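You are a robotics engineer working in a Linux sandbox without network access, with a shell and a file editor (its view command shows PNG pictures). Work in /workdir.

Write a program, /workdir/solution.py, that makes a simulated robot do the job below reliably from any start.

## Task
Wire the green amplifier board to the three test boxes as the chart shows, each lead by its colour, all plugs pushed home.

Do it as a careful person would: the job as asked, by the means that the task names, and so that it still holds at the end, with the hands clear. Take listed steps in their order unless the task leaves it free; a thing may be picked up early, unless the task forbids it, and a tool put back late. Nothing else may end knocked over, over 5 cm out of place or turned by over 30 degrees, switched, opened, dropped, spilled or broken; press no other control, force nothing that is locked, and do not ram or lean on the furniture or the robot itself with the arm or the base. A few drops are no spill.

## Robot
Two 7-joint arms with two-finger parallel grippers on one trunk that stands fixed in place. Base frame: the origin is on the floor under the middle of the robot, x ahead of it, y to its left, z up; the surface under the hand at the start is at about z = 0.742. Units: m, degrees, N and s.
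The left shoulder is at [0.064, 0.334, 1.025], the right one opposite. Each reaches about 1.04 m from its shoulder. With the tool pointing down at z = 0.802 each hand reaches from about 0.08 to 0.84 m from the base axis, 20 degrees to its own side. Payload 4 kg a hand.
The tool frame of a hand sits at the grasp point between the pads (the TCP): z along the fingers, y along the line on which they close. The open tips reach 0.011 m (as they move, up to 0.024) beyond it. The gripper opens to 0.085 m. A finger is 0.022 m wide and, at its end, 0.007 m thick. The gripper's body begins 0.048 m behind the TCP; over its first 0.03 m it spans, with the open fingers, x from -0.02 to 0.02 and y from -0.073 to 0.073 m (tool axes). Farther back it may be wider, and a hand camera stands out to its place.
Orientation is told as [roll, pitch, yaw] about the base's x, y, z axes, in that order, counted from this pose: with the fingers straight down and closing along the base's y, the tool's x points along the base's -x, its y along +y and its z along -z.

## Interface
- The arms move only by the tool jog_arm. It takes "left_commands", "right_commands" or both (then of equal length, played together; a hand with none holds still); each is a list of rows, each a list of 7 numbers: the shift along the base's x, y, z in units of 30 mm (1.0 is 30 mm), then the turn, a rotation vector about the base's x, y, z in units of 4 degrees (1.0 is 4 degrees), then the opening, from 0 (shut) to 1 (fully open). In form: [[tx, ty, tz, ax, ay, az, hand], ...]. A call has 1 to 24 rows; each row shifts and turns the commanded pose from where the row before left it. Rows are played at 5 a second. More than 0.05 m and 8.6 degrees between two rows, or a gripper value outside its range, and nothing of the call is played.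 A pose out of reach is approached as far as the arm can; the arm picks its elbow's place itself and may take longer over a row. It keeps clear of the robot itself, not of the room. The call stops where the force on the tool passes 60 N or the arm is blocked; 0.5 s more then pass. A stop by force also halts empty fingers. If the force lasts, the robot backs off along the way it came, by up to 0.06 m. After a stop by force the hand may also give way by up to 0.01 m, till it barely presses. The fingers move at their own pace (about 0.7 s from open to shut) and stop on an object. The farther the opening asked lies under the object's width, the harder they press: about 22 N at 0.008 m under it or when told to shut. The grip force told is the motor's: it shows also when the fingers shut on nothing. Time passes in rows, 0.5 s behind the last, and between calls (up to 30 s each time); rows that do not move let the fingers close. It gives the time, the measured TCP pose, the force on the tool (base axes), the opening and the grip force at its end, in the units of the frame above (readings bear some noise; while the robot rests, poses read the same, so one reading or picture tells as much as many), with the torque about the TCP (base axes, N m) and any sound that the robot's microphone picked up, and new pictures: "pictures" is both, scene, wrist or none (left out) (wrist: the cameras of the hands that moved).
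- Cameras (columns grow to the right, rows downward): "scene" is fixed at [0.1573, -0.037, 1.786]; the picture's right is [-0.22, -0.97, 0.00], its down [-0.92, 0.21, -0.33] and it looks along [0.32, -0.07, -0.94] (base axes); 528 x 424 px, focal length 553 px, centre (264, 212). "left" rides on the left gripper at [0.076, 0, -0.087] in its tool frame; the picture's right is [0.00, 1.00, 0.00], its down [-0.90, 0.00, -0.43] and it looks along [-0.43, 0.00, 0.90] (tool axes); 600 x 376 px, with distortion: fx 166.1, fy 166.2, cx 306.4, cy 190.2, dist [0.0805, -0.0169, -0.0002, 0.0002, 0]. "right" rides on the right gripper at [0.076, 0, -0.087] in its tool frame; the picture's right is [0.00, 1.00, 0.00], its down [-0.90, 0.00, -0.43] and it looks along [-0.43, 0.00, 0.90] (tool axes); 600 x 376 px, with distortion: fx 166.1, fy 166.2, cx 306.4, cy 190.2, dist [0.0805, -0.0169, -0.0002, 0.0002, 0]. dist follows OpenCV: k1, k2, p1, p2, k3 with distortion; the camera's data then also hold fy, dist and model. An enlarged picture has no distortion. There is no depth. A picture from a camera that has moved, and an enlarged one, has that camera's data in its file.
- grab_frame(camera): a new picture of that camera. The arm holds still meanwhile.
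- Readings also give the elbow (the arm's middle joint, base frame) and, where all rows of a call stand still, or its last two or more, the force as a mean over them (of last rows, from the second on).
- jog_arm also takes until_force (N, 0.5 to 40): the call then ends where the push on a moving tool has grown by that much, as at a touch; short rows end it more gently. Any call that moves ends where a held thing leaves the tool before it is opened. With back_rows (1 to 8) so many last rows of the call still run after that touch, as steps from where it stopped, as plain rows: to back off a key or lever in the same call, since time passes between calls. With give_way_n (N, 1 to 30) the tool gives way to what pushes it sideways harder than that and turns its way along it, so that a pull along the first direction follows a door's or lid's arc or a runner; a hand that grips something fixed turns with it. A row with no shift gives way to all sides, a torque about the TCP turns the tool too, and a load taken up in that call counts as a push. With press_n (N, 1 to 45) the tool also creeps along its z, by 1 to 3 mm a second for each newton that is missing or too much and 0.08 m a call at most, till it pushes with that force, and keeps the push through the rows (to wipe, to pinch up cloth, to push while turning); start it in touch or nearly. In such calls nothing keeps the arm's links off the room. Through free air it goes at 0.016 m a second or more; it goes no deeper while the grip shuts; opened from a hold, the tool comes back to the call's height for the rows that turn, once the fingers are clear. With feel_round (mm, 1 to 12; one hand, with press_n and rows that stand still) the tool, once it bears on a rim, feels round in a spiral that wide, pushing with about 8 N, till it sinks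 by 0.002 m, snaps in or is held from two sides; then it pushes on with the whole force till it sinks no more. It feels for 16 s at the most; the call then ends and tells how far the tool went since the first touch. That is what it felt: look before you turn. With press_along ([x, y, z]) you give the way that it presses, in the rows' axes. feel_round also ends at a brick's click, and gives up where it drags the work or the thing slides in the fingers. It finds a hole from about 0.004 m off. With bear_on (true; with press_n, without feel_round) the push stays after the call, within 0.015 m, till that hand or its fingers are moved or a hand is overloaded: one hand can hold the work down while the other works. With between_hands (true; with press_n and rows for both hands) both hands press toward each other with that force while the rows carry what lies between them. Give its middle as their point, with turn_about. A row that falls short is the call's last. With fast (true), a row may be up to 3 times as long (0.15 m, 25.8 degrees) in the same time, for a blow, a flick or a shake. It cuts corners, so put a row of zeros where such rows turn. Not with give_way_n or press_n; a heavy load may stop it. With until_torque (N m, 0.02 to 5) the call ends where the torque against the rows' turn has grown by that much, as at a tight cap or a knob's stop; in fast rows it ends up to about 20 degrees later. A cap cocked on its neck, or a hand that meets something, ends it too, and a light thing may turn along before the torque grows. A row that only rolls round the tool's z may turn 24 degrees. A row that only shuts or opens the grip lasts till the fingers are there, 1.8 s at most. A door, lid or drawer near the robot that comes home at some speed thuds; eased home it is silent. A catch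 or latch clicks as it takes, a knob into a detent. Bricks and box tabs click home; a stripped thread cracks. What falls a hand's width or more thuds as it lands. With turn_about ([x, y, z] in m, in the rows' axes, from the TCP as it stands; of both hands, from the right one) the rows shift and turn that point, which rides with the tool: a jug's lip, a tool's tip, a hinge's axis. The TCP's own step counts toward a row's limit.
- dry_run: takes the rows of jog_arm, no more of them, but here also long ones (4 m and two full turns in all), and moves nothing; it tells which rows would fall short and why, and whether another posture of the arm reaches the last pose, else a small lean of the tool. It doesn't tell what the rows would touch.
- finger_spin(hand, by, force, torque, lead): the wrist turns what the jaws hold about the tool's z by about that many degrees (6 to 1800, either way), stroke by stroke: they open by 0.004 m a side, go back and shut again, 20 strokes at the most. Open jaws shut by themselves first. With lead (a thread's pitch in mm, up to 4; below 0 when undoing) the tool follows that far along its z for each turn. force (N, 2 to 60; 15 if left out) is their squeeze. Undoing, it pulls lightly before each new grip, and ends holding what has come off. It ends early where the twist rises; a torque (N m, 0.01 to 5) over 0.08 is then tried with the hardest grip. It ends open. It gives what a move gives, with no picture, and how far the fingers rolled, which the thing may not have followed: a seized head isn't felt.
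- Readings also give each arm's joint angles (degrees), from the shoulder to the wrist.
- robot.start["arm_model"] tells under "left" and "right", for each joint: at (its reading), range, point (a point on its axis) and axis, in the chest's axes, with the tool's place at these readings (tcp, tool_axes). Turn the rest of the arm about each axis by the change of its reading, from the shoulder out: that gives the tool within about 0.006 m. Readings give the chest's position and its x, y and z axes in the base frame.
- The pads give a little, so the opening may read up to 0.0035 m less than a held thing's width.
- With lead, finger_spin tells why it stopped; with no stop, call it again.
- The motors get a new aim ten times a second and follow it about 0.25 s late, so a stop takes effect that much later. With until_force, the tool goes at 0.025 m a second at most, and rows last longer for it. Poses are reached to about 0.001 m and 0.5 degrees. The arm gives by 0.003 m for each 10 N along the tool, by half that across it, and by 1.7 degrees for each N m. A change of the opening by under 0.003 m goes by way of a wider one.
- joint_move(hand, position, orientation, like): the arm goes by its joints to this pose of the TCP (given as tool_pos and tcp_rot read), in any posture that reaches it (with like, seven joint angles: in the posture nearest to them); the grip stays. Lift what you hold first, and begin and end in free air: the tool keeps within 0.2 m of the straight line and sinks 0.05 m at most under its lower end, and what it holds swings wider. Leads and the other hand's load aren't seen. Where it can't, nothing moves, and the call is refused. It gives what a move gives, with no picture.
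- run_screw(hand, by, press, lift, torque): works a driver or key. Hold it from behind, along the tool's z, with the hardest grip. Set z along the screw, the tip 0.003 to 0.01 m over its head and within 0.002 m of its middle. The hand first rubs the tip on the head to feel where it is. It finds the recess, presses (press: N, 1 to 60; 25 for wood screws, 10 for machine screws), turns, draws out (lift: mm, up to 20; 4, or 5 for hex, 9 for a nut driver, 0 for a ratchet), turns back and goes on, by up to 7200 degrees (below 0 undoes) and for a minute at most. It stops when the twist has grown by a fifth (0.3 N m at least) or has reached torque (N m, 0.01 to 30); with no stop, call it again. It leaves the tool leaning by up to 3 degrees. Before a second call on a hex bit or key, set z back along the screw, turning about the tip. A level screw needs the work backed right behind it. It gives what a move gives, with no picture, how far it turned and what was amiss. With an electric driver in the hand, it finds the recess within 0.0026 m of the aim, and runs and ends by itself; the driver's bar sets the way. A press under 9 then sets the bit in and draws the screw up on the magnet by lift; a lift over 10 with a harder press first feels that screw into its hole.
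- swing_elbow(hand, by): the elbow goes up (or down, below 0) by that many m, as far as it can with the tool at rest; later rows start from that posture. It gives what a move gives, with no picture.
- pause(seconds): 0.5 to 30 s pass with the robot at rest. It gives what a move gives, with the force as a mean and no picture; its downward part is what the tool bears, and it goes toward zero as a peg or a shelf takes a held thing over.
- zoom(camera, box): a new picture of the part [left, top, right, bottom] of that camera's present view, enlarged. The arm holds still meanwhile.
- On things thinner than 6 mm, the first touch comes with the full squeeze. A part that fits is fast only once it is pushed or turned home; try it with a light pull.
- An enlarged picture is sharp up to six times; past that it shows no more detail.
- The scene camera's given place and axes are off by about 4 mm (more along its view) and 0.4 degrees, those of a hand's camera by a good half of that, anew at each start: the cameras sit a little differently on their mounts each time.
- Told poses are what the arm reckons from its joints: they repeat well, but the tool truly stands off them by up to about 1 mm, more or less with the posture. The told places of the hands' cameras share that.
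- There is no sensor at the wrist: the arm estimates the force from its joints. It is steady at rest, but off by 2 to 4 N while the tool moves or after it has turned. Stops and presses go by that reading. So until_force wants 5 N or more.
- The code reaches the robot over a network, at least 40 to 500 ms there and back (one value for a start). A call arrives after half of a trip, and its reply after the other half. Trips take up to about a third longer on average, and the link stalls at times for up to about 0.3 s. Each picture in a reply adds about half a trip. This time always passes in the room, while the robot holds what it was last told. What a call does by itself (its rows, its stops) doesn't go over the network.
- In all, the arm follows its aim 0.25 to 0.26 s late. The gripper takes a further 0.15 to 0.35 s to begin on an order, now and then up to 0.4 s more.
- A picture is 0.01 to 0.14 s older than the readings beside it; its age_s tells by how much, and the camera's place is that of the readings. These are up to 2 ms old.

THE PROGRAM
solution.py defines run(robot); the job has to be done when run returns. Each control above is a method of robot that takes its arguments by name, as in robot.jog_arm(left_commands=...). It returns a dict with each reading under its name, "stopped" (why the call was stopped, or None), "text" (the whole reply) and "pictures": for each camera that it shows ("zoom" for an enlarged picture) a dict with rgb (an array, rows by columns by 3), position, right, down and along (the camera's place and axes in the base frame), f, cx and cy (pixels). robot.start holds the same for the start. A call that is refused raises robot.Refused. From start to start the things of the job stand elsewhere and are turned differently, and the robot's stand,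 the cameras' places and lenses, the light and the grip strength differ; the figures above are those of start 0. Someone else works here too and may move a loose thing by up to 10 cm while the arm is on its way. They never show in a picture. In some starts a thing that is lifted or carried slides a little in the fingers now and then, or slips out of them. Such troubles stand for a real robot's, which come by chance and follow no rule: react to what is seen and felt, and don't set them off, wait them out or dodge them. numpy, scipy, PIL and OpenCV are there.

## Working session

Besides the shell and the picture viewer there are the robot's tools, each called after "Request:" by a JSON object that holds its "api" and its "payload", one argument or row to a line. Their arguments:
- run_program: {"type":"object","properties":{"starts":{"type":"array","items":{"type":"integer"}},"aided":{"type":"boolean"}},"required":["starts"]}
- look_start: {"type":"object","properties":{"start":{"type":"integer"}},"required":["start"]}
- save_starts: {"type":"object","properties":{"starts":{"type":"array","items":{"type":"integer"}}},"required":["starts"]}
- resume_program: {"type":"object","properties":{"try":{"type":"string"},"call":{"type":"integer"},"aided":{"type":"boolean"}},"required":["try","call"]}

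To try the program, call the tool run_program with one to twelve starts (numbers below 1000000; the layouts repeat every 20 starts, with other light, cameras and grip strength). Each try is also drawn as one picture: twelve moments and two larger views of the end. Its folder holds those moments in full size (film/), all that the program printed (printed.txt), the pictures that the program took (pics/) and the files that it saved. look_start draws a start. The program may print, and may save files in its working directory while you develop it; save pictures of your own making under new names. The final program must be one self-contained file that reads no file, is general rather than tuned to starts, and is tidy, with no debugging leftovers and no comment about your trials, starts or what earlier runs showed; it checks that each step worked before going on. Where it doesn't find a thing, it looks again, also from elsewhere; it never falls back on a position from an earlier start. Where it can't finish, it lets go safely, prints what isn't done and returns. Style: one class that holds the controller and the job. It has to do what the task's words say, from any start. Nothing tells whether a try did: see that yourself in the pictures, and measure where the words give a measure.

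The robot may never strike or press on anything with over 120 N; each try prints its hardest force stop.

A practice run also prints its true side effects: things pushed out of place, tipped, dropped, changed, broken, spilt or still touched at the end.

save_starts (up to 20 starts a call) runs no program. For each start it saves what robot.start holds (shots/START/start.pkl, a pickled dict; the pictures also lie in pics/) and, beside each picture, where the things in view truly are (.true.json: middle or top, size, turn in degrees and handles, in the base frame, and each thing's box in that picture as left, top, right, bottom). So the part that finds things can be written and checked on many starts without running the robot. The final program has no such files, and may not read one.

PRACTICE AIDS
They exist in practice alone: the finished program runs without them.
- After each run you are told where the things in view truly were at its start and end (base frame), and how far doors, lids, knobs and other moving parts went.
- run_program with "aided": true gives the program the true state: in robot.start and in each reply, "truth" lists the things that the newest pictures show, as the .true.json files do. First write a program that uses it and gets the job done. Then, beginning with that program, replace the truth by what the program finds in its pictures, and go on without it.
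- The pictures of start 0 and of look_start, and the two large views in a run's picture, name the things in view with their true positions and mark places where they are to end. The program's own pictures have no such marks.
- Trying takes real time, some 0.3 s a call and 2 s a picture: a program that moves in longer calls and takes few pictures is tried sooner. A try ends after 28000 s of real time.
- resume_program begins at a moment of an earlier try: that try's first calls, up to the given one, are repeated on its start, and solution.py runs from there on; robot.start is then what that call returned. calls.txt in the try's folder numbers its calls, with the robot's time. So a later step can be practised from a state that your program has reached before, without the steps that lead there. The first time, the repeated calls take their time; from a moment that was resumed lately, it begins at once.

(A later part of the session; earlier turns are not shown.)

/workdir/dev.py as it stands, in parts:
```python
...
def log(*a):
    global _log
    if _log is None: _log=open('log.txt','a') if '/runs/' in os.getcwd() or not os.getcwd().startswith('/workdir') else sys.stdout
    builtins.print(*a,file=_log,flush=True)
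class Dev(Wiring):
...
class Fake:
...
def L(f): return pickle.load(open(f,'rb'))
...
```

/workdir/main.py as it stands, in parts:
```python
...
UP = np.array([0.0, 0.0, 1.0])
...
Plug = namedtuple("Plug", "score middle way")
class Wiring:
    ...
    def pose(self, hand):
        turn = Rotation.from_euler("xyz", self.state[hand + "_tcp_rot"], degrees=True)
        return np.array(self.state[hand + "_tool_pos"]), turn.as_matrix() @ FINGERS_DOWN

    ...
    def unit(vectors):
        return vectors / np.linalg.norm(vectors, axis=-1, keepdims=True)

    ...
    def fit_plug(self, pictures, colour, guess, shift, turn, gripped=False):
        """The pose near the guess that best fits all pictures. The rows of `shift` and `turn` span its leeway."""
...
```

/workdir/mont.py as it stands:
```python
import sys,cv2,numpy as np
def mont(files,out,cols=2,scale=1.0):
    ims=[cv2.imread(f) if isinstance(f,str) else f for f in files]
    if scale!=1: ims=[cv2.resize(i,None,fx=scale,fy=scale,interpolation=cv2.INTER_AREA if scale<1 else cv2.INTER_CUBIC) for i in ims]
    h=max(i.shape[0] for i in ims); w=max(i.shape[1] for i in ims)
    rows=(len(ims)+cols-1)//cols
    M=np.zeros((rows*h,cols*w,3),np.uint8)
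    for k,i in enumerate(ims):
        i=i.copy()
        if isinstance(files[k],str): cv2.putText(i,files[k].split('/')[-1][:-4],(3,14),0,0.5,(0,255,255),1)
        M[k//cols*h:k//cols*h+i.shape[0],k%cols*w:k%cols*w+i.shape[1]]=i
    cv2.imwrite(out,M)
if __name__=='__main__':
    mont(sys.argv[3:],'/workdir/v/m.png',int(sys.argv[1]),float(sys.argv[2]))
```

View /workdir/v/m.png

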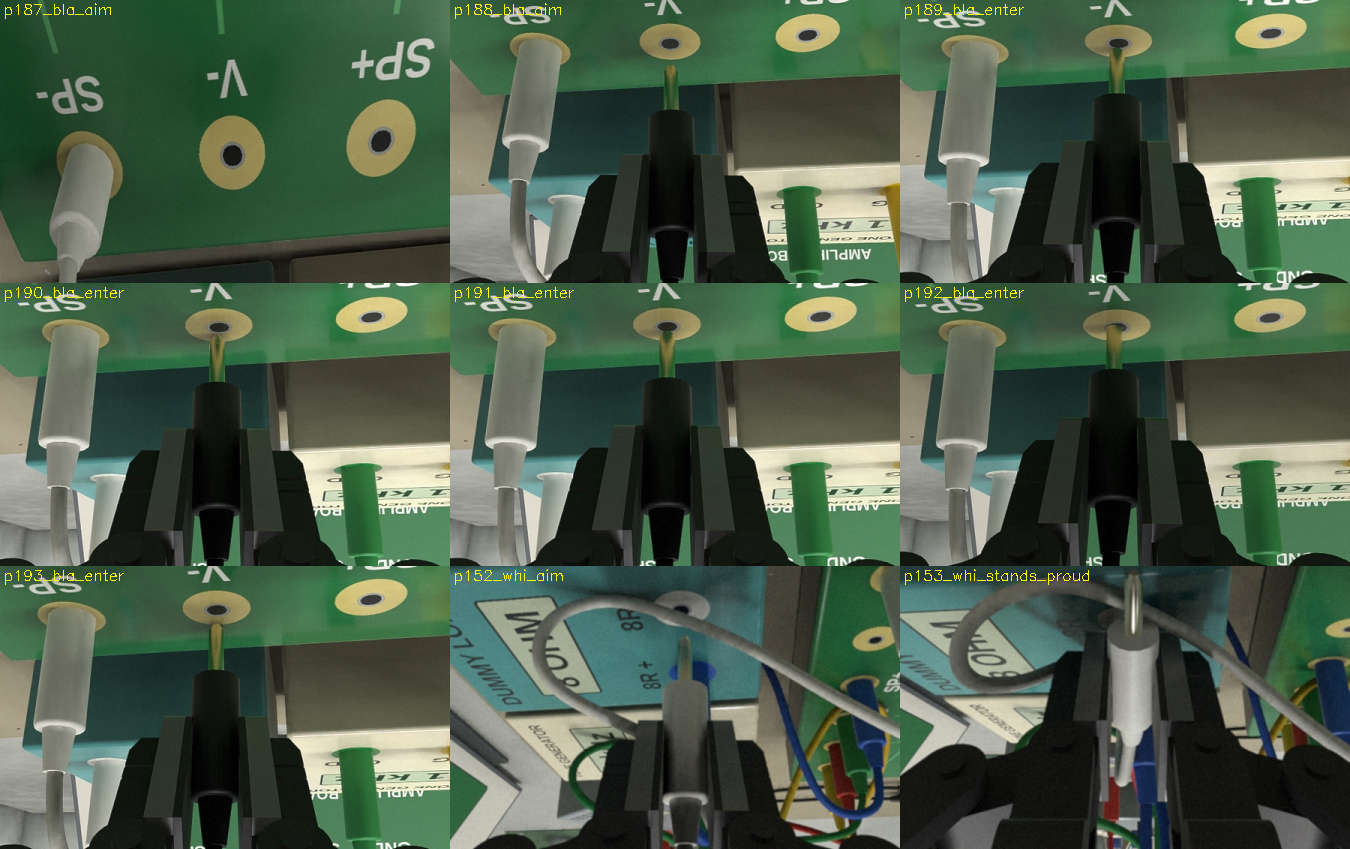

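```bash
cd /workdir; export OMP_NUM_THREADS=1; python3 mont.py 3 0.75 runs/022_start25/p1{70,71,72}*.png runs/022_start29/p12[678]*.png runs/022_start34/p09[345]*.png runs/022_start37/p17[678]*.png; grep -l feel_round old/* runs/*/*.py *.py 2>/dev/null | head; ls runs | tr '\n' ' '; for s in 020_start2 020_start5 020_start7 022_start25 022_start37 022_start29 022_start34; do echo; echo "== $s"; grep -E "depth|>> plug_in|pressed" runs/$s/log.txt | awk '/>>/{printf "| %s %s: ", substr($4,1,3),substr($5,2,3); next}/pressed/{printf "p%s:%.0f%s ", $4,$5*1000,substr($6,1,1); next}{printf "%.1f ", $NF*1000}'; done
```

```text
002_start1 003_start0 004_start1 005_start4 006_start1 007_start1 008_start1 009_start0 009_start2 009_start3 009_start5 009_start7 009_start8 010_start12 010_start13 010_start14 010_start17 010_start18 010_start19 010_start21 010_start9 011_start1 011_start13 011_start2 011_start5 012_start1 012_start13 012_start2 012_start5 013_start13 014_start13 015_start13 016_start13 017_start0 017_start14 017_start2 017_start9 018_start0 019_start0 020_start17 020_start2 020_start5 020_start7 021_start2 022_start25 022_start29 022_start34 022_start37 
== 020_start2
| red boa: 4.1 p21:17T | red box: 3.1 -1.4 5.3 p21:17T | yel boa: 5.3 p21:18T | yel box: | yel boa: 4.8 p21:17T | yel box: 4.8 p21:18T | gre boa: 4.9 p21:17T | gre box: 5.5 p21:18T | blu boa: 5.6 p21:18T | blu box: 5.0 p21:18T | whi boa: 5.0 p21:17T | whi box: 4.3 p21:18T | bla boa: 2.9 5.9 p21:17T | bla box: 4.8 p21:18T 
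== 020_start5
| red boa: 4.0 -1.9 8.3 p21:18T | red box: 5.3 p21:21T | yel boa: 5.3 p21:18T | yel box: 4.8 p21:18T | gre boa: 4.6 p21:18T | gre box: 4.5 p21:16F p27:17T | blu boa: 2.6 0.2 -0.4 7.2 p21:17T | blu box: 5.5 p21:19T | whi boa: 2.8 -1.1 5.9 p21:17T | whi box: 5.4 p21:16F p27:21T | bla boa: 2.8 -0.8 -0.3 -0.3 | bla boa: 4.0 -1.6 1.1 0.4 | bla boa: 1.9 5.6 p21:12F p27:23T | bla box: 4.5 p21:15F p27:18T 
== 020_start7
| red boa: 4.6 p21:18T | red box: 4.1 p21:18T | yel boa: 5.5 p21:18T | yel box: 5.0 p21:18T | gre boa: 3.5 -1.1 7.5 p21:17T | gre box: 4.9 p21:18T | blu boa: 4.4 p21:20T | blu box: 5.0 p21:18T | whi boa: 4.8 p21:18T | whi box: 5.0 p21:19T | bla boa: 5.2 p21:18T | bla box: 2.5 -1.1 1.5 -1.3 | bla box: 4.9 p21:18T 
== 022_start25
| red boa: 3.2 p21:3F p27:20T | red box: 0.8 -0.1 0.3 -0.5 0.1 | red box: 1.2 -0.4 0.2 -0.0 -0.1 | red box: 2.4 0.2 0.0 -0.2 0.1 | red box: 0.3 0.3 -0.3 0.1 0.1 | red box: 1.3 -0.2 | red boa: 5.6 p21:19T | red box: | red box: 2.4 4.6 p21:17T | yel boa: 6.2 p21:19T | yel box: 6.1 p21:18T | gre boa: 3.9 p21:19T | gre box: 6.1 p21:18T | blu boa: 6.6 p21:19T | blu box: 5.4 p21:17T | whi boa: 5.6 p21:18T | whi box: 3.8 p21:12F p27:24F | whi box: | whi boa: 4.8 p21:18T | whi box: 1.6 4.8 p21:14F p27:22T 
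== 022_start37
| red boa: 0.5 5.3 p21:16T | red box: 5.6 p21:16F p27:18T | yel boa: 5.3 p21:17T | yel box: 5.5 p21:18T | gre boa: 6.1 p21:18T | gre box: 1.9 -0.2 5.1 p21:17T | whi boa: -0.1 4.6 p21:16T | whi box: 6.1 p21:13F p27:19T | bla boa: 0.9 -0.5 0.1 1.3 -1.4 
== 022_start29
| red boa: 5.5 p21:18T | red box: 6.8 p21:19T | yel boa: 5.8 p21:16F p27:17T | yel boa: 5.4 p21:17T | yel box: 5.4 p21:17T | gre boa: 5.5 p21:19T | gre box: 5.4 p21:18T | blu boa: 6.0 p21:19T | blu box: 5.5 p21:18T | whi boa: 5.4 p21:17T | whi box: 5.3 p21:14F p27:18T | bla boa: 5.3 p21:19T | bla box: 5.0 p21:18T 
== 022_start34
| red boa: 2.8 p21:3F p27:20T | red box: | red box: 6.0 p21:19T | yel boa: 6.2 p21:19T | yel box: 5.0 p21:18T | gre boa: 3.3 p21:19T | gre box: 6.7 p21:19T | blu boa: 5.4 p21:17T | blu box: 5.6 p21:17T | whi boa: 5.3 p21:18T | whi box: 5.2 p21:17T | bla boa: 5.9 p21:18T | bla box: 5.9 p21:18T 
```

View /workdir/v/m.png

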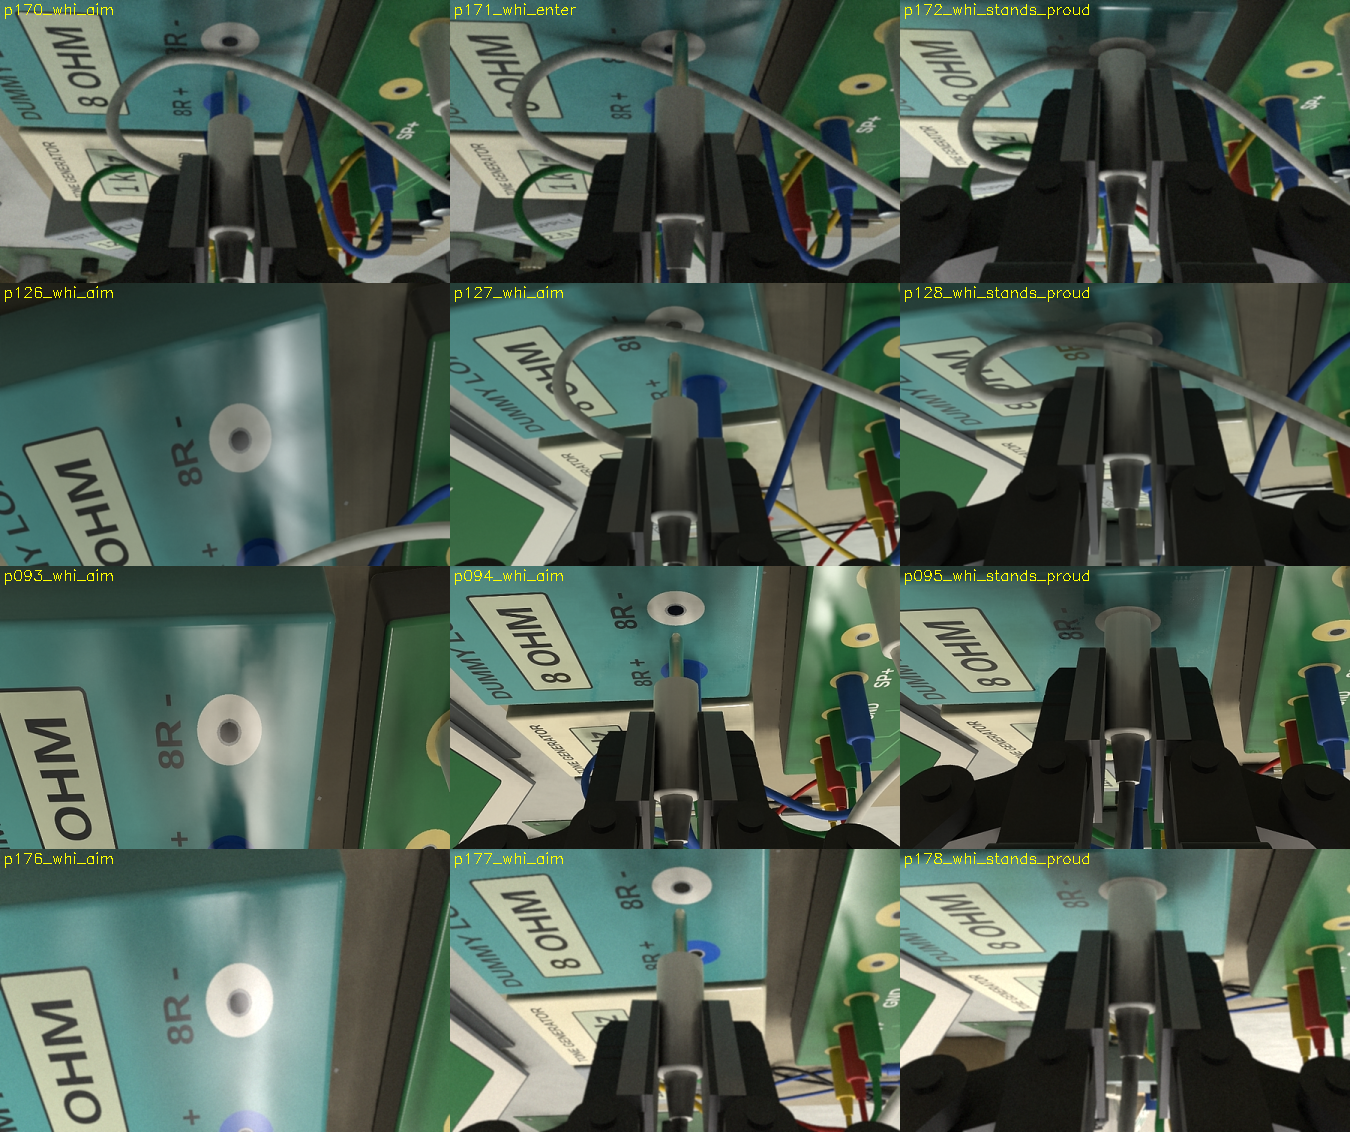

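```bash
cd /workdir; export OMP_NUM_THREADS=1; cat boxviews.py; cat > t_tw.py <<'EOF'
import re,sys,numpy as np
from scipy.spatial.transform import Rotation as Ro
FD=np.diag([-1.,1,-1])
def head(rot):
    R=Ro.from_euler('xyz',rot,degrees=True).as_matrix()@FD; y=R[:,1]; return np.degrees(np.arctan2(y[1],y[0]))-90
def wrap(a): return (a+180)%360-180
for run in sys.argv[1:]:
    P={}; take=None; fin={}; last=None
    for l in open(f'runs/{run}/log.txt'):
        m=re.match(r'\s+\[(\d+)\] t[\d.]+ \w+ ([lr]) (\[.*?\]) (\[.*?\]) F',l)
        if m: P[m[2]]=(np.array(eval(m[3])),eval(m[4]))
        if l.startswith('>> take_hanging'): lower=l.split()[2][1]; grab=True
        if l.startswith('>> plug_in'): grab=False; who=l.split()[2][1]; col=l.split()[3]
        if ' grip ' in l and l.startswith('NOTE') and grab: take=(dict(P),lower)
        if l.startswith('NOTE') and ' pressed 21' in l:
            fin[who]=P[who]
            if who=='r':
                T,lo=take; d=T['l'][0]-T['r'][0]; g0=np.degrees(np.arctan2(d[1],d[0])); e=fin['l'][0]-fin['r'][0]; g1=np.degrees(np.arctan2(e[1],e[0]))
                g=wrap(g1-142)+wrap(142-g0); a=wrap(head(fin['r'][1])-head(T['r'][1])); b=wrap(head(fin['l'][1])-head(T['l'][1]))
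                print(run,f'{col:7s} lower {lo} off {np.hypot(*d[:2])*1000:3.0f} g0 {g0%360:4.0f} g1 {g1%360:4.0f} R {wrap(head(T["r"][1])):4.0f}->{wrap(head(fin["r"][1])):4.0f} L {wrap(head(T["l"][1])):4.0f}->{wrap(head(fin["l"][1])):4.0f} twist {a+b-2*g:5.0f}')
EOF
python3 t_tw.py 020_start2 020_start5 020_start7 022_start25 022_start29 022_start34 022_start37 | sort -k2,2 -s
```

```text
import sys,glob,subprocess,re,json,numpy as np
sel=[]
for run in sys.argv[3:]:
    z=[l.split() for l in open(f'runs/{run}/calls.txt')]; z=[l for l in z if l[3] in('zoom','grab_frame')]
    fs=sorted(glob.glob(f'runs/{run}/pics/*zoom*.png'),key=lambda f:int(f.split('/')[-1].split('_')[0]))
    t=0; inbox=False; last=None
    for l in open(f'runs/{run}/log.txt'):
        m=re.search(r'\] t([\d.]+) ',l)
        if m: t=float(m.group(1))
        if l.startswith('>> plug_in'): inbox=sys.argv[1] in l; last=None
        if inbox and 'NOTE' in l and (' grip ' in l if sys.argv[2]=='low' else ' stands ' in l) and last is None: last=t
        if inbox and l.startswith('<< plug_in True'):
            sel.append([f for f,q in zip(fs,z) if float(q[1])>=last][0]); inbox=False
subprocess.run(['python3','mont.py','6','0.52']+sel)
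020_start2 black   lower l off  35 g0  110 g1  237 R   78->  70 L    8-> -16 twist  -288
020_start5 black   lower l off  38 g0   95 g1  242 R   77->  65 L   10-> -11 twist  -326
020_start7 black   lower l off  42 g0  108 g1  238 R   71->  57 L   -0-> -16 twist  -291
022_start29 black   lower l off  43 g0  112 g1  235 R   78->  64 L    9-> -10 twist  -279
022_start34 black   lower l off  39 g0  106 g1  241 R   77->  60 L   26->  -5 twist  -317
020_start2 blue    lower l off  35 g0   86 g1  139 R   78->  56 L   28-> -14 twist  -170
020_start5 blue    lower l off  33 g0  101 g1  141 R   77->  52 L   10->  -8 twist  -123
020_start7 blue    lower l off  43 g0  107 g1  134 R   71->  42 L   -1-> -14 twist   -98
022_start25 blue    lower l off  39 g0  112 g1  143 R   77->  87 L    8->  -8 twist   -67
022_start29 blue    lower l off  32 g0   99 g1  138 R   53->  87 L   27->  -8 twist   -77
022_start34 blue    lower l off  41 g0  106 g1  141 R   77->  84 L    8->  -2 twist   -73
020_start2 green   lower l off  37 g0  105 g1  148 R   78->  62 L    9-> -11 twist  -124
020_start5 green   lower l off  36 g0   74 g1  146 R   78->  57 L   29->  -5 twist  -198
020_start7 green   lower l off  51 g0   80 g1  146 R   70->  48 L   -0-> -12 twist  -165
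022_start25 green   lower l off  42 g0   62 g1  151 R   53->  92 L  -31->  -5 twist  -112
022_start29 green   lower l off  31 g0  100 g1  147 R   78->  92 L    9->  -5 twist   -94
022_start34 green   lower l off  41 g0  111 g1  150 R   77->  89 L    8->   0 twist   -74
022_start37 green   lower l off  27 g0  105 g1  150 R   77->  90 L    8->  -3 twist   -88
020_start2 red     lower l off  37 g0  131 g1  209 R   78->  73 L    5->  -8 twist  -175
020_start5 red     lower r off  36 g0  147 g1  214 R  127->  68 L    7->  -2 twist  -201
020_start7 red     lower r off  37 g0  152 g1  211 R   99->  60 L   -2->  -9 twist  -167
022_start25 red     lower r off  45 g0  165 g1  221 R  108-> 105 L    8->  -2 twist  -125
022_start29 red     lower r off  36 g0  153 g1  206 R  106-> 102 L    8->  -2 twist  -121
022_start34 red     lower r off  36 g0  157 g1  211 R  107->  78 L    7->   3 twist  -141
022_start37 red     lower l off  37 g0  135 g1  205 R   78-> 100 L   25->   0 twist  -142
020_start2 white   lower r off  48 g0  157 g1  160 R  106->  52 L    8-> -19 twist   -87
020_start5 white   lower r off  44 g0  159 g1  163 R  106->  49 L    8-> -13 twist   -84
020_start7 white   lower r off  38 g0  154 g1  154 R   99->  38 L   -2-> -18 twist   -79
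022_start25 white   lower r off  37 g0  156 g1  168 R  107->  84 L    8-> -12 twist   -67
022_start25 white   lower r off  54 g0  145 g1  163 R  109->  93 L  -17-> -13 twist   -47
022_start29 white   lower r off  53 g0  148 g1  157 R  105->  76 L    9-> -12 twist   -69
022_start34 white   lower r off  32 g0  157 g1  164 R  106->  81 L    7->  -7 twist   -52
022_start37 white   lower r off  39 g0  153 g1  161 R  106->  82 L    8-> -10 twist   -57
020_start2 yellow  lower r off  46 g0  137 g1  131 R  107->  65 L    8->  -5 twist   -44
020_start5 yellow  lower r off  34 g0  149 g1  131 R   86->  60 L    8->   1 twist     4
020_start7 yellow  lower r off  45 g0  153 g1  130 R   99->  52 L   -2->  -7 twist    -6
022_start25 yellow  lower r off  38 g0  135 g1  134 R   87->  95 L    8->   1 twist     4
022_start29 yellow  lower r off  38 g0  146 g1  132 R  107->  95 L    8->  -9 twist    -1
022_start34 yellow  lower r off  41 g0  158 g1  134 R  105->  92 L    7->   5 twist    32
022_start37 yellow  lower r off  44 g0  154 g1  134 R  105->  93 L    7->   3 twist    24
```

```bash
cd /workdir; export OMP_NUM_THREADS=1; L=""; for s in 25 29 34 37; do for c in red yel gre blu whi bla; do f=$(ls runs/022_start$s/*${c}_stands_proud.png 2>/dev/null | tail -1); if [ -n "$f" ]; then n=$(basename $f | cut -c2-4); g=$(ls runs/022_start$s/p*_${c}_aim.png | awk -v n=$n -F'/p' '{if (substr($2,1,3)+0<n+0) l=$0} END{print l}'); L="$L $g"; else L="$L runs/022_start$s/p001_locate_station.png"; fi; done; done; ls runs/022_start25/p001*; python3 mont.py 6 0.5 $(echo $L | sed 's/p001_locate_station/p001__locate_station/g')
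```

```text
runs/022_start25/p001__locate_station.pkl
runs/022_start25/p001__locate_station.png
```

View /workdir/v/m.png

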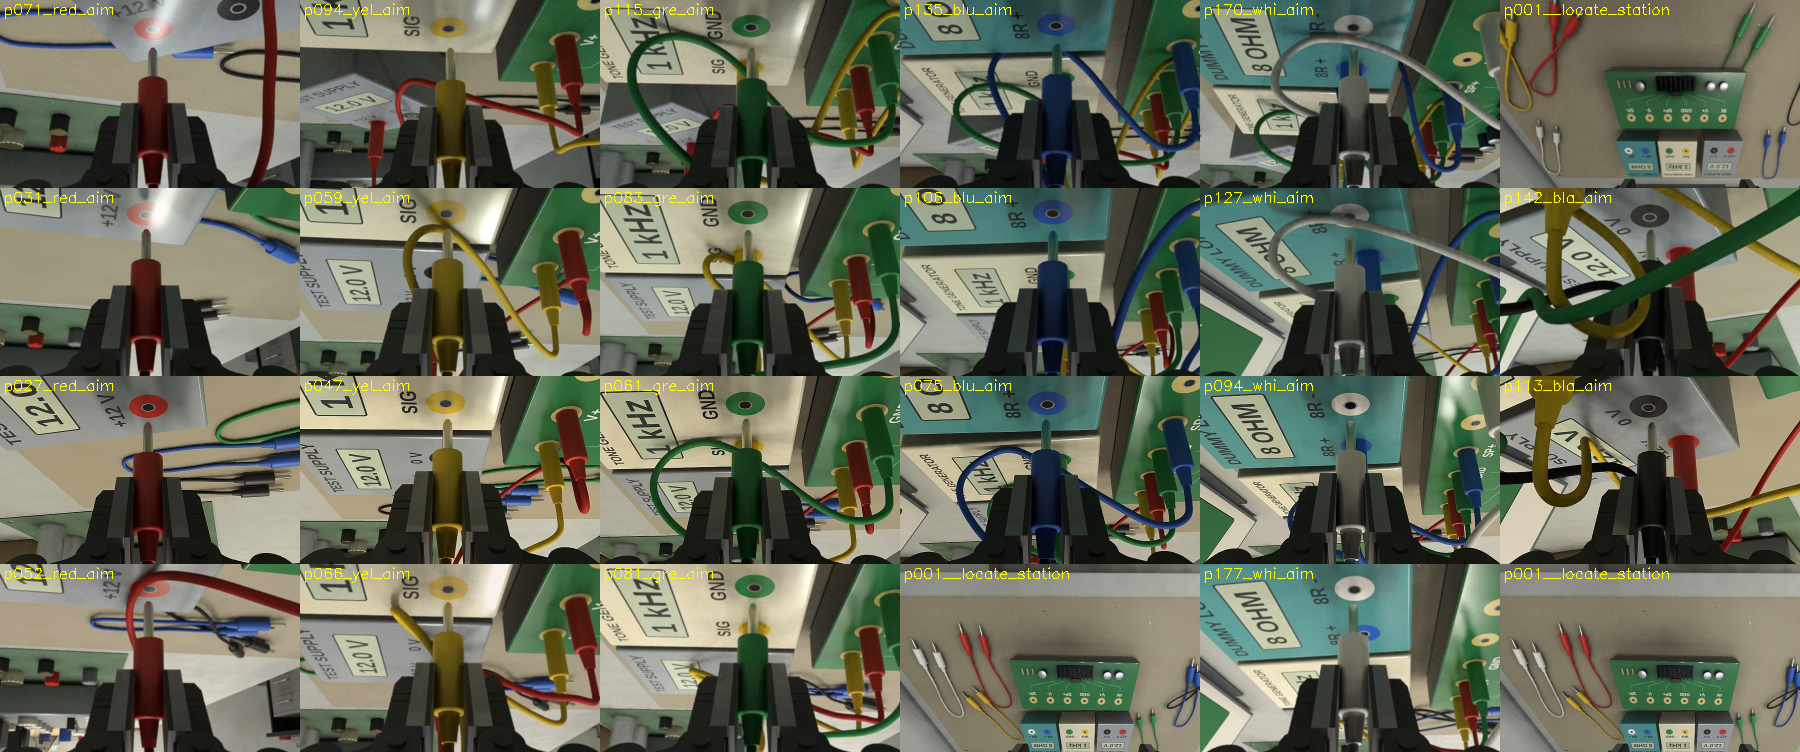

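```bash
cd /workdir; export OMP_NUM_THREADS=1; cat > t_ih.py <<'EOF'
import re,sys,numpy as np
from scipy.spatial.transform import Rotation as Ro
FD=np.diag([-1.,1,-1]); out={}
def vec(s): return np.array([float(x) for x in s.split()])
for run in sys.argv[1:]:
    P={}; T=None; mode=None
    for l in open(f'runs/{run}/log.txt'):
        m=re.match(r'\s+\[(\d+)\] t[\d.]+ \w+ ([lr]) (\[.*?\]) (\[.*?\]) F',l)
        if m: P[m[2]]=(np.array(eval(m[3])),Ro.from_euler('xyz',eval(m[4]),degrees=True).as_matrix()@FD); T=None
        if l.startswith('>> take_hanging'): mode='take'; col=l.split()[3].rstrip(']')
        if l.startswith('>> plug_in'): mode='aim'; col=l.split()[3]
        if l.strip().startswith('truth'): T=eval(l.split('truth')[1])
        m=re.match(r'NOTE \[\d+\] grip (\w+) ([\d.]+) \[(.*?)\] \[(.*?)\] \S+ \S+ was \[(.*?)\] \[(.*?)\]',l)
        if m and T and mode:
            p,R=P[m[1][0]]; ah=R[:,2]*[1,1,0]; ah/=np.linalg.norm(ah); r=[]
            for a,b in((5,6),(3,4)):
                mid=p+R@vec(m[a]); way=R@vec(m[b]); c=mid-0.003*way
                t=min(T,key=lambda t:np.linalg.norm(np.array(t[0])-c)); e=c-np.array(t[0])
                r+= [np.degrees(np.arccos(way[2]))-t[1] if mode=='take' else np.degrees(np.arcsin(way@ah)), e@ah*1000, e[2]*1000]
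            out.setdefault((mode,col),[]).append(r+[t[1],float(m[2])]); mode=None
for k in sorted(out):
    a=np.array(out[k]); print(k,len(a))
    if k[0]=='take': print('   was tilt err/ahead/z',a[:,:3].mean(0).round(1),a[:,:3].std(0).round(1),' fit',a[:,3:6].mean(0).round(1),a[:,3:6].std(0).round(1))
    else: print('   '+' | '.join(f'T{r[6]:.0f} d{r[3]:+.0f} ({r[1]:+.1f}>{r[4]:+.1f})' for r in a))
EOF
python3 t_ih.py 022_start25 022_start29 022_start34 022_start37 020_start2 020_start5 020_start7
```

```text
('aim', 'black') 14
   T1 d+2 (-0.4>+4.3) | T1 d+3 (-0.7>+1.2) | T2 d+0 (-0.1>+0.9) | T0 d+2 (+0.6>+2.8) | T2 d+5 (-1.1>-0.5) | T1 d+1 (+0.7>+4.7) | T1 d+2 (+1.1>+2.9) | T2 d+1 (+0.4>+3.6) | T9 d-3 (+0.5>+5.4) | T1 d+4 (-3.1>+3.2) | T1 d-1 (+1.7>+1.1) | T1 d-1 (-0.8>-0.4) | T1 d+1 (-0.1>+0.9) | T1 d+1 (-0.6>+2.3)
('aim', 'blue') 12
   T1 d+0 (+1.0>+1.7) | T1 d-1 (+2.0>+1.7) | T1 d+0 (-1.2>+1.6) | T1 d+1 (-0.9>+0.3) | T1 d-0 (+1.0>+0.6) | T1 d+1 (+0.4>+1.6) | T1 d+1 (+1.5>+1.9) | T1 d+2 (+0.6>+3.4) | T1 d+2 (+0.8>+3.5) | T1 d+2 (+2.7>+5.1) | T1 d-0 (-0.7>+0.2) | T1 d+1 (+0.8>+2.1)
('aim', 'green') 14
   T1 d+1 (+2.5>+3.9) | T2 d-0 (+3.8>+4.3) | T0 d+3 (-0.0>+3.0) | T2 d+0 (+0.0>+1.1) | T1 d-1 (-0.2>+1.7) | T0 d+2 (+1.0>+3.8) | T1 d-0 (-0.9>-0.6) | T1 d+1 (-0.9>+1.6) | T1 d-0 (+0.6>+1.3) | T1 d+2 (-0.2>+2.9) | T2 d-1 (+3.3>+2.3) | T1 d+2 (+1.2>+4.3) | T1 d+1 (-0.6>+2.8) | T1 d+1 (+0.3>+1.8)
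('aim', 'red') 20
   T2 d+1 (+1.8>+4.3) | T2 d+3 (+3.2>+3.6) | T3 d+0 (+2.8>+2.3) | T2 d+3 (+1.2>+2.5) | T2 d-1 (-7.7>+1.2) | T3 d-2 (+1.7>+2.4) | T0 d+2 (+0.0>+2.3) | T1 d+2 (+2.1>+5.7) | T1 d+1 (-0.3>+1.0) | T1 d+1 (+0.3>+2.3) | T2 d+1 (+2.6>+4.2) | T0 d+2 (+0.7>+3.2) | T0 d+5 (-1.4>-0.9) | T1 d+4 (-0.3>+1.1) | T1 d+1 (+1.9>+3.2) | T6 d-1 (+9.2>+5.6) | T1 d+2 (+1.5>+3.4) | T1 d+2 (+0.2>+3.1) | T2 d-1 (-0.9>-0.3) | T2 d+0 (+0.6>+2.8)
('aim', 'yellow') 17
   T2 d+0 (+1.4>+1.9) | T2 d+0 (+1.9>+3.1) | T2 d-2 (-0.2>+0.3) | T2 d+2 (+0.6>-0.7) | T0 d+0 (-0.0>-0.5) | T1 d+2 (+0.4>+3.1) | T1 d+1 (+1.7>+3.8) | T2 d-2 (-1.1>-2.1) | T1 d+2 (-0.6>+1.1) | T2 d-2 (+2.8>+1.0) | T1 d+4 (+1.8>+3.2) | T0 d+0 (+0.7>+1.2) | T2 d+1 (+1.6>+2.6) | T1 d-3 (+1.1>-0.7) | T2 d+0 (+1.3>+3.0) | T1 d-0 (-0.9>-0.1) | T1 d+2 (+0.7>+3.4)
('take', 'black') 14
   was tilt err/ahead/z [-0.5  0.8  0.4] [0.6 2.7 2. ]  fit [-0.2  0.7  0.5] [0.9 1.5 0.9]
('take', 'blue') 13
   was tilt err/ahead/z [-0.5  0.7  0.3] [0.7 3.1 1.6]  fit [-0.5  0.7  0.3] [1.  1.2 0.7]
('take', 'green') 15
   was tilt err/ahead/z [-0.4  0.2  1. ] [1.  2.7 1.7]  fit [-0.3  0.7  0.5] [1.1 1.1 1.2]
('take', 'red') 17
   was tilt err/ahead/z [-1.1 -2.3  1.1] [1.3 4.2 1.7]  fit [-0.5  1.1  0.9] [1.1 2.1 1.7]
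('take', 'yellow') 15
   was tilt err/ahead/z [-0.4 -0.6  0.9] [0.7 1.  1.2]  fit [nan 0.6 0.1] [nan  1.  1.]/workdir/t_ih.py:19: RuntimeWarning: invalid value encountered in arccos
  r+= [np.degrees(np.arccos(way[2]))-t[1] if mode=='take' else np.degrees(np.arcsin(way@ah)), e@ah*1000, e[2]*1000]
```

```bash
cd /workdir; export OMP_NUM_THREADS=1; cat > t_ih2.py <<'EOF'
from dev import *
import glob,re
w=Dev(Fake(5)); w.verbose=False; rows=[]
def variants(w,hand,colour,p):
    position,axes=w.pose(hand); middle,way=position+axes@w.in_hand[hand][0],axes@w.in_hand[hand][1]; across=np.cross(axes[:,1],way)
    out=[Plug(0,middle,way)]
    for a,b,sl in((0.003,0.06,(0,-0.006,0.006)),(0.0005,0.015,(0,)),(0.0002,0.006,(0,))):
        out.append(max((w.fit_plug([p],colour,Plug(0,middle+s*way,way),[0.003*way,a*across,0.001*axes[:,1]],[b*across,0.01*axes[:,1]],True) for s in sl),key=lambda f:f.score))
    return out
for run in sys.argv[1:]:
    d='runs/'+run; log=open(d+'/log.txt').read()
    for blk in log.split('>> plug_in')[1:]:
        blk=blk.split('<< plug_in')[0]; m=re.match(r' \[(\w+) (\w+) \[(\w+) (\d)\]',blk); hand,col,name=m[1],m[2],(m[3],int(m[4]))
        pics=re.findall(r'\[(\d+)\] pic (p\d+_\w+_aim)',blk)
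        if not pics or ' grip ' not in blk: continue
        n,f=pics[-1]; p=L(f'{d}/{f}.pkl'); w.state=p['state']; w.in_hand=L(f'{d}/state{int(n):04d}.pk')['in_hand']
        T=[t for t in p['state']['truth'] if t['name']==col+' plug']
        if not T: continue
        V=variants(w,hand,col,p); t=min(T,key=lambda t:np.linalg.norm(t['centre']-V[0].middle)); ah=w.unit(w.pose(hand)[1][:,2]*[1,1,0]); sd=np.cross(UP,ah)
        sock=L(f'{d}/state{int(n)+1:04d}.pk')['sockets'][name]; old=L(f'{d}/state{int(n):04d}.pk')['sockets'][name]
        es=[np.nan]*3
        mm=re.search(r'stands_proud.*\n\s+truth (.*)',blk)
        if mm: c=min(eval(mm[1]),key=lambda q:np.linalg.norm(np.array(q[0])[:2]-sock[:2]))[0]; es=[(sock-c)@ah*1000,(old-c)@ah*1000,(sock-c)@sd*1000]
        e=[(v.middle-0.032*v.way-(np.array(t['centre'])-0.029*UP))@ah*1000 for v in V]
        dep=re.findall(r'depth (\S+)',blk)
        rows.append(e+es+[t['tilt']]); print(run[-2:],col[:3],name[0][:3],'T',t['tilt'],'tip',np.round(e,1),'sock new/old/side',np.round(es,1),'sc',np.round([v.score for v in V[1:]],2),'dep',dep[:1])
a=np.array(rows); a=a[(a[:,-1]<3)&~np.isnan(a[:,4])]
print(a.mean(0).round(1),a.std(0).round(1))
for k in(4,5): m=a[:,:4]-a[:,k:k+1]; print('miss',k,m.mean(0).round(1),m.std(0).round(1))
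EOF
python3 t_ih2.py 022_start25 022_start29 022_start34 022_start37
```

```text
25 red boa T 2 tip [1.9 3.7 1.9 1.9] sock new/old/side [0.1 0.1 0.1] sc [0.54 0.52 0.52] dep ['0.0032']
25 red box T 2 tip [3.2 1.8 3.4 3.5] sock new/old/side [nan nan nan] sc [0.59 0.57 0.56] dep ['0.0008']
25 red box T 3 tip [2.8 2.3 2.3 2.5] sock new/old/side [nan nan nan] sc [0.45 0.45 0.45] dep ['0.0012']
25 red box T 2 tip [1.1 0.8 0.7 1. ] sock new/old/side [nan nan nan] sc [0.65 0.64 0.63] dep ['0.0024']
25 red box T 2 tip [-7.9  1.9 -4.6 -7.1] sock new/old/side [nan nan nan] sc [0.68 0.54 0.48] dep ['0.0003']
25 red box T 3 tip [1.6 3.5 2.7 1.9] sock new/old/side [nan nan nan] sc [0.51 0.51 0.5 ] dep ['0.0013']
25 red boa T 0 tip [0.1 1.4 0.9 0.3] sock new/old/side [-0.1  1.2 -0.5] sc [0.61 0.6  0.59] dep ['0.0056']
25 red box T 1 tip [2.1 4.7 2.4 2.3] sock new/old/side [ 0.7 -5.4  0.7] sc [0.65 0.63 0.63] dep ['0.0024']
25 yel boa T 2 tip [1.3 1.8 1.8 1.6] sock new/old/side [ 0.7  2.2 -0.6] sc [0.5 0.5 0.5] dep ['0.0062']
25 yel box T 2 tip [2.  3.  2.6 2.2] sock new/old/side [1.4 0.2 0.8] sc [0.53 0.53 0.52] dep ['0.0061']
25 gre boa T 1 tip [2.5 3.3 2.4 2.4] sock new/old/side [ 0.1  4.1 -0.6] sc [0.47 0.47 0.47] dep ['0.0039']
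25 gre box T 2 tip [3.8 4.5 4.3 4.1] sock new/old/side [1.  0.2 0.8] sc [0.49 0.49 0.49] dep ['0.0061']
25 blu boa T 1 tip [1.  1.6 1.3 1.2] sock new/old/side [-1.   2.  -0.5] sc [0.52 0.52 0.52] dep ['0.0066']
25 blu box T 1 tip [2.1 2.2 2.1 2.1] sock new/old/side [1.4 0.3 0.6] sc [0.52 0.52 0.52] dep ['0.0054']
29 red boa T 1 tip [-0.3  0.7 -0.1 -0.3] sock new/old/side [-0.2  0.5  0.3] sc [0.52 0.52 0.52] dep ['0.0055']
29 red box T 1 tip [0.3 1.8 1.8 0.4] sock new/old/side [-1.   1.1 -0.8] sc [0.68 0.67 0.65] dep ['0.0068']
29 yel boa T 2 tip [-0.3  1.4  1.   0.3] sock new/old/side [-2.3 -1.5  0.4] sc [0.47 0.47 0.46] dep ['0.0058']
29 yel boa T 2 tip [ 0.5 -1.7 -0.8 -0.1] sock new/old/side [-0.9 -0.3  0.4] sc [0.55 0.55 0.53] dep ['0.0054']
29 yel box T 0 tip [-0.2  1.9 -0.4 -0.3] sock new/old/side [-0.9  0.3 -0.6] sc [0.55 0.55 0.55] dep ['0.0054']
29 gre boa T 0 tip [-0.1  1.7 -0.2 -0.2] sock new/old/side [-0.2  0.5  0.6] sc [0.5  0.48 0.48] dep ['0.0055']
29 gre box T 2 tip [0.1 0.9 0.5 0.2] sock new/old/side [ 0.1  0.9 -0.6] sc [0.49 0.49 0.48] dep ['0.0054']
29 blu boa T 1 tip [-1.2  1.5 -0.6 -0.8] sock new/old/side [-0.2  0.4  0.5] sc [0.55 0.53 0.53] dep ['0.0060']
29 blu box T 1 tip [-1.1  2.1 -0.6 -1. ] sock new/old/side [ 0.4  0.4 -0.3] sc [0.58 0.55 0.55] dep ['0.0055']
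29 bla boa T 1 tip [-0.3  2.9  0.2  0. ] sock new/old/side [0.7 1.5 0.9] sc [0.49 0.48 0.48] dep ['0.0053']
29 bla box T 1 tip [-0.7 -0.2 -1.5 -1.2] sock new/old/side [-1.2  1.3 -0.3] sc [0.31 0.3  0.31] dep ['0.0050']
34 red boa T 2 tip [2.6 3.8 3.7 2.7] sock new/old/side [-1.  -0.2  1.9] sc [0.56 0.56 0.53] dep ['0.0028']
34 red box T 0 tip [0.5 2.4 0.8 0.6] sock new/old/side [1.3 1.8 0.8] sc [0.56 0.53 0.53] dep ['0.0060']
34 yel boa T 1 tip [0.4 2.3 0.5 0.5] sock new/old/side [-0.5  0.   1.7] sc [0.46 0.45 0.45] dep ['0.0062']
34 yel box T 1 tip [1.9 3.3 3.1 1.9] sock new/old/side [2.4 2.2 0.4] sc [0.62 0.62 0.59] dep ['0.0050']
34 gre boa T 1 tip [-0.2  2.5  1.7  0.7] sock new/old/side [-0.7 -0.4  1.8] sc [0.5  0.49 0.47] dep ['0.0033']
34 gre box T 0 tip [0.8 2.7 1.  0.9] sock new/old/side [2.1 2.2 0.4] sc [0.53 0.49 0.48] dep ['0.0067']
34 blu boa T 1 tip [1.  0.9 1.  1. ] sock new/old/side [-0.2 -0.6  1.7] sc [0.54 0.54 0.54] dep ['0.0054']
34 blu box T 1 tip [0.3 0.9 0.8 0.4] sock new/old/side [1.6 1.2 0.6] sc [0.53 0.53 0.52] dep ['0.0056']
34 bla boa T 2 tip [-0.1  0.8  0.1  0.1] sock new/old/side [-0.3 -0.7  1.5] sc [0.5  0.49 0.49] dep ['0.0059']
34 bla box T 0 tip [0.7 1.9 1.5 0.6] sock new/old/side [1.2 1.3 1. ] sc [0.59 0.58 0.55] dep ['0.0059']
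37 red boa T 0 tip [-1.4 -3.5 -1.5 -1.5] sock new/old/side [-0.3  0.9  0.6] sc [0.52 0.5  0.5 ] dep ['0.0005']
37 red box T 1 tip [-0.5 -0.9 -1.6 -0.7] sock new/old/side [-1.4  3.4  0.1] sc [0.56 0.53 0.52] dep ['0.0056']
37 yel boa T 2 tip [-1.1 -1.2 -1.2 -1.1] sock new/old/side [-1.3 -0.2  0.6] sc [0.54 0.54 0.54] dep ['0.0053']
37 yel box T 1 tip [-0.6  0.2 -0.9 -0.9] sock new/old/side [-0.7  1.9 -0.2] sc [0.56 0.55 0.55] dep ['0.0055']
37 gre boa T 1 tip [-0.9 -0.3 -0.3 -0.7] sock new/old/side [-1.6 -0.8  0.6] sc [0.49 0.49 0.49] dep ['0.0061']
37 gre box T 1 tip [-0.9  1.   0.5 -0.2] sock new/old/side [-1.6  0.3  0. ] sc [0.53 0.51 0.5 ] dep ['0.0019']
37 bla boa T 2 tip [-1.2 -2.9 -0.3 -0.8] sock new/old/side [nan nan nan] sc [0.48 0.46 0.46] dep ['0.0009']
[ 0.4  1.5  0.8  0.5 -0.1  0.6  0.4  1.1] [1.2 1.7 1.4 1.3 1.1 1.5 0.7 0.7]
miss 4 [0.5 1.6 0.8 0.6] [1.2 1.5 1.4 1.2]
miss 5 [-0.2  0.9  0.2 -0.1] [2.  2.5 2.2 2.1]
```

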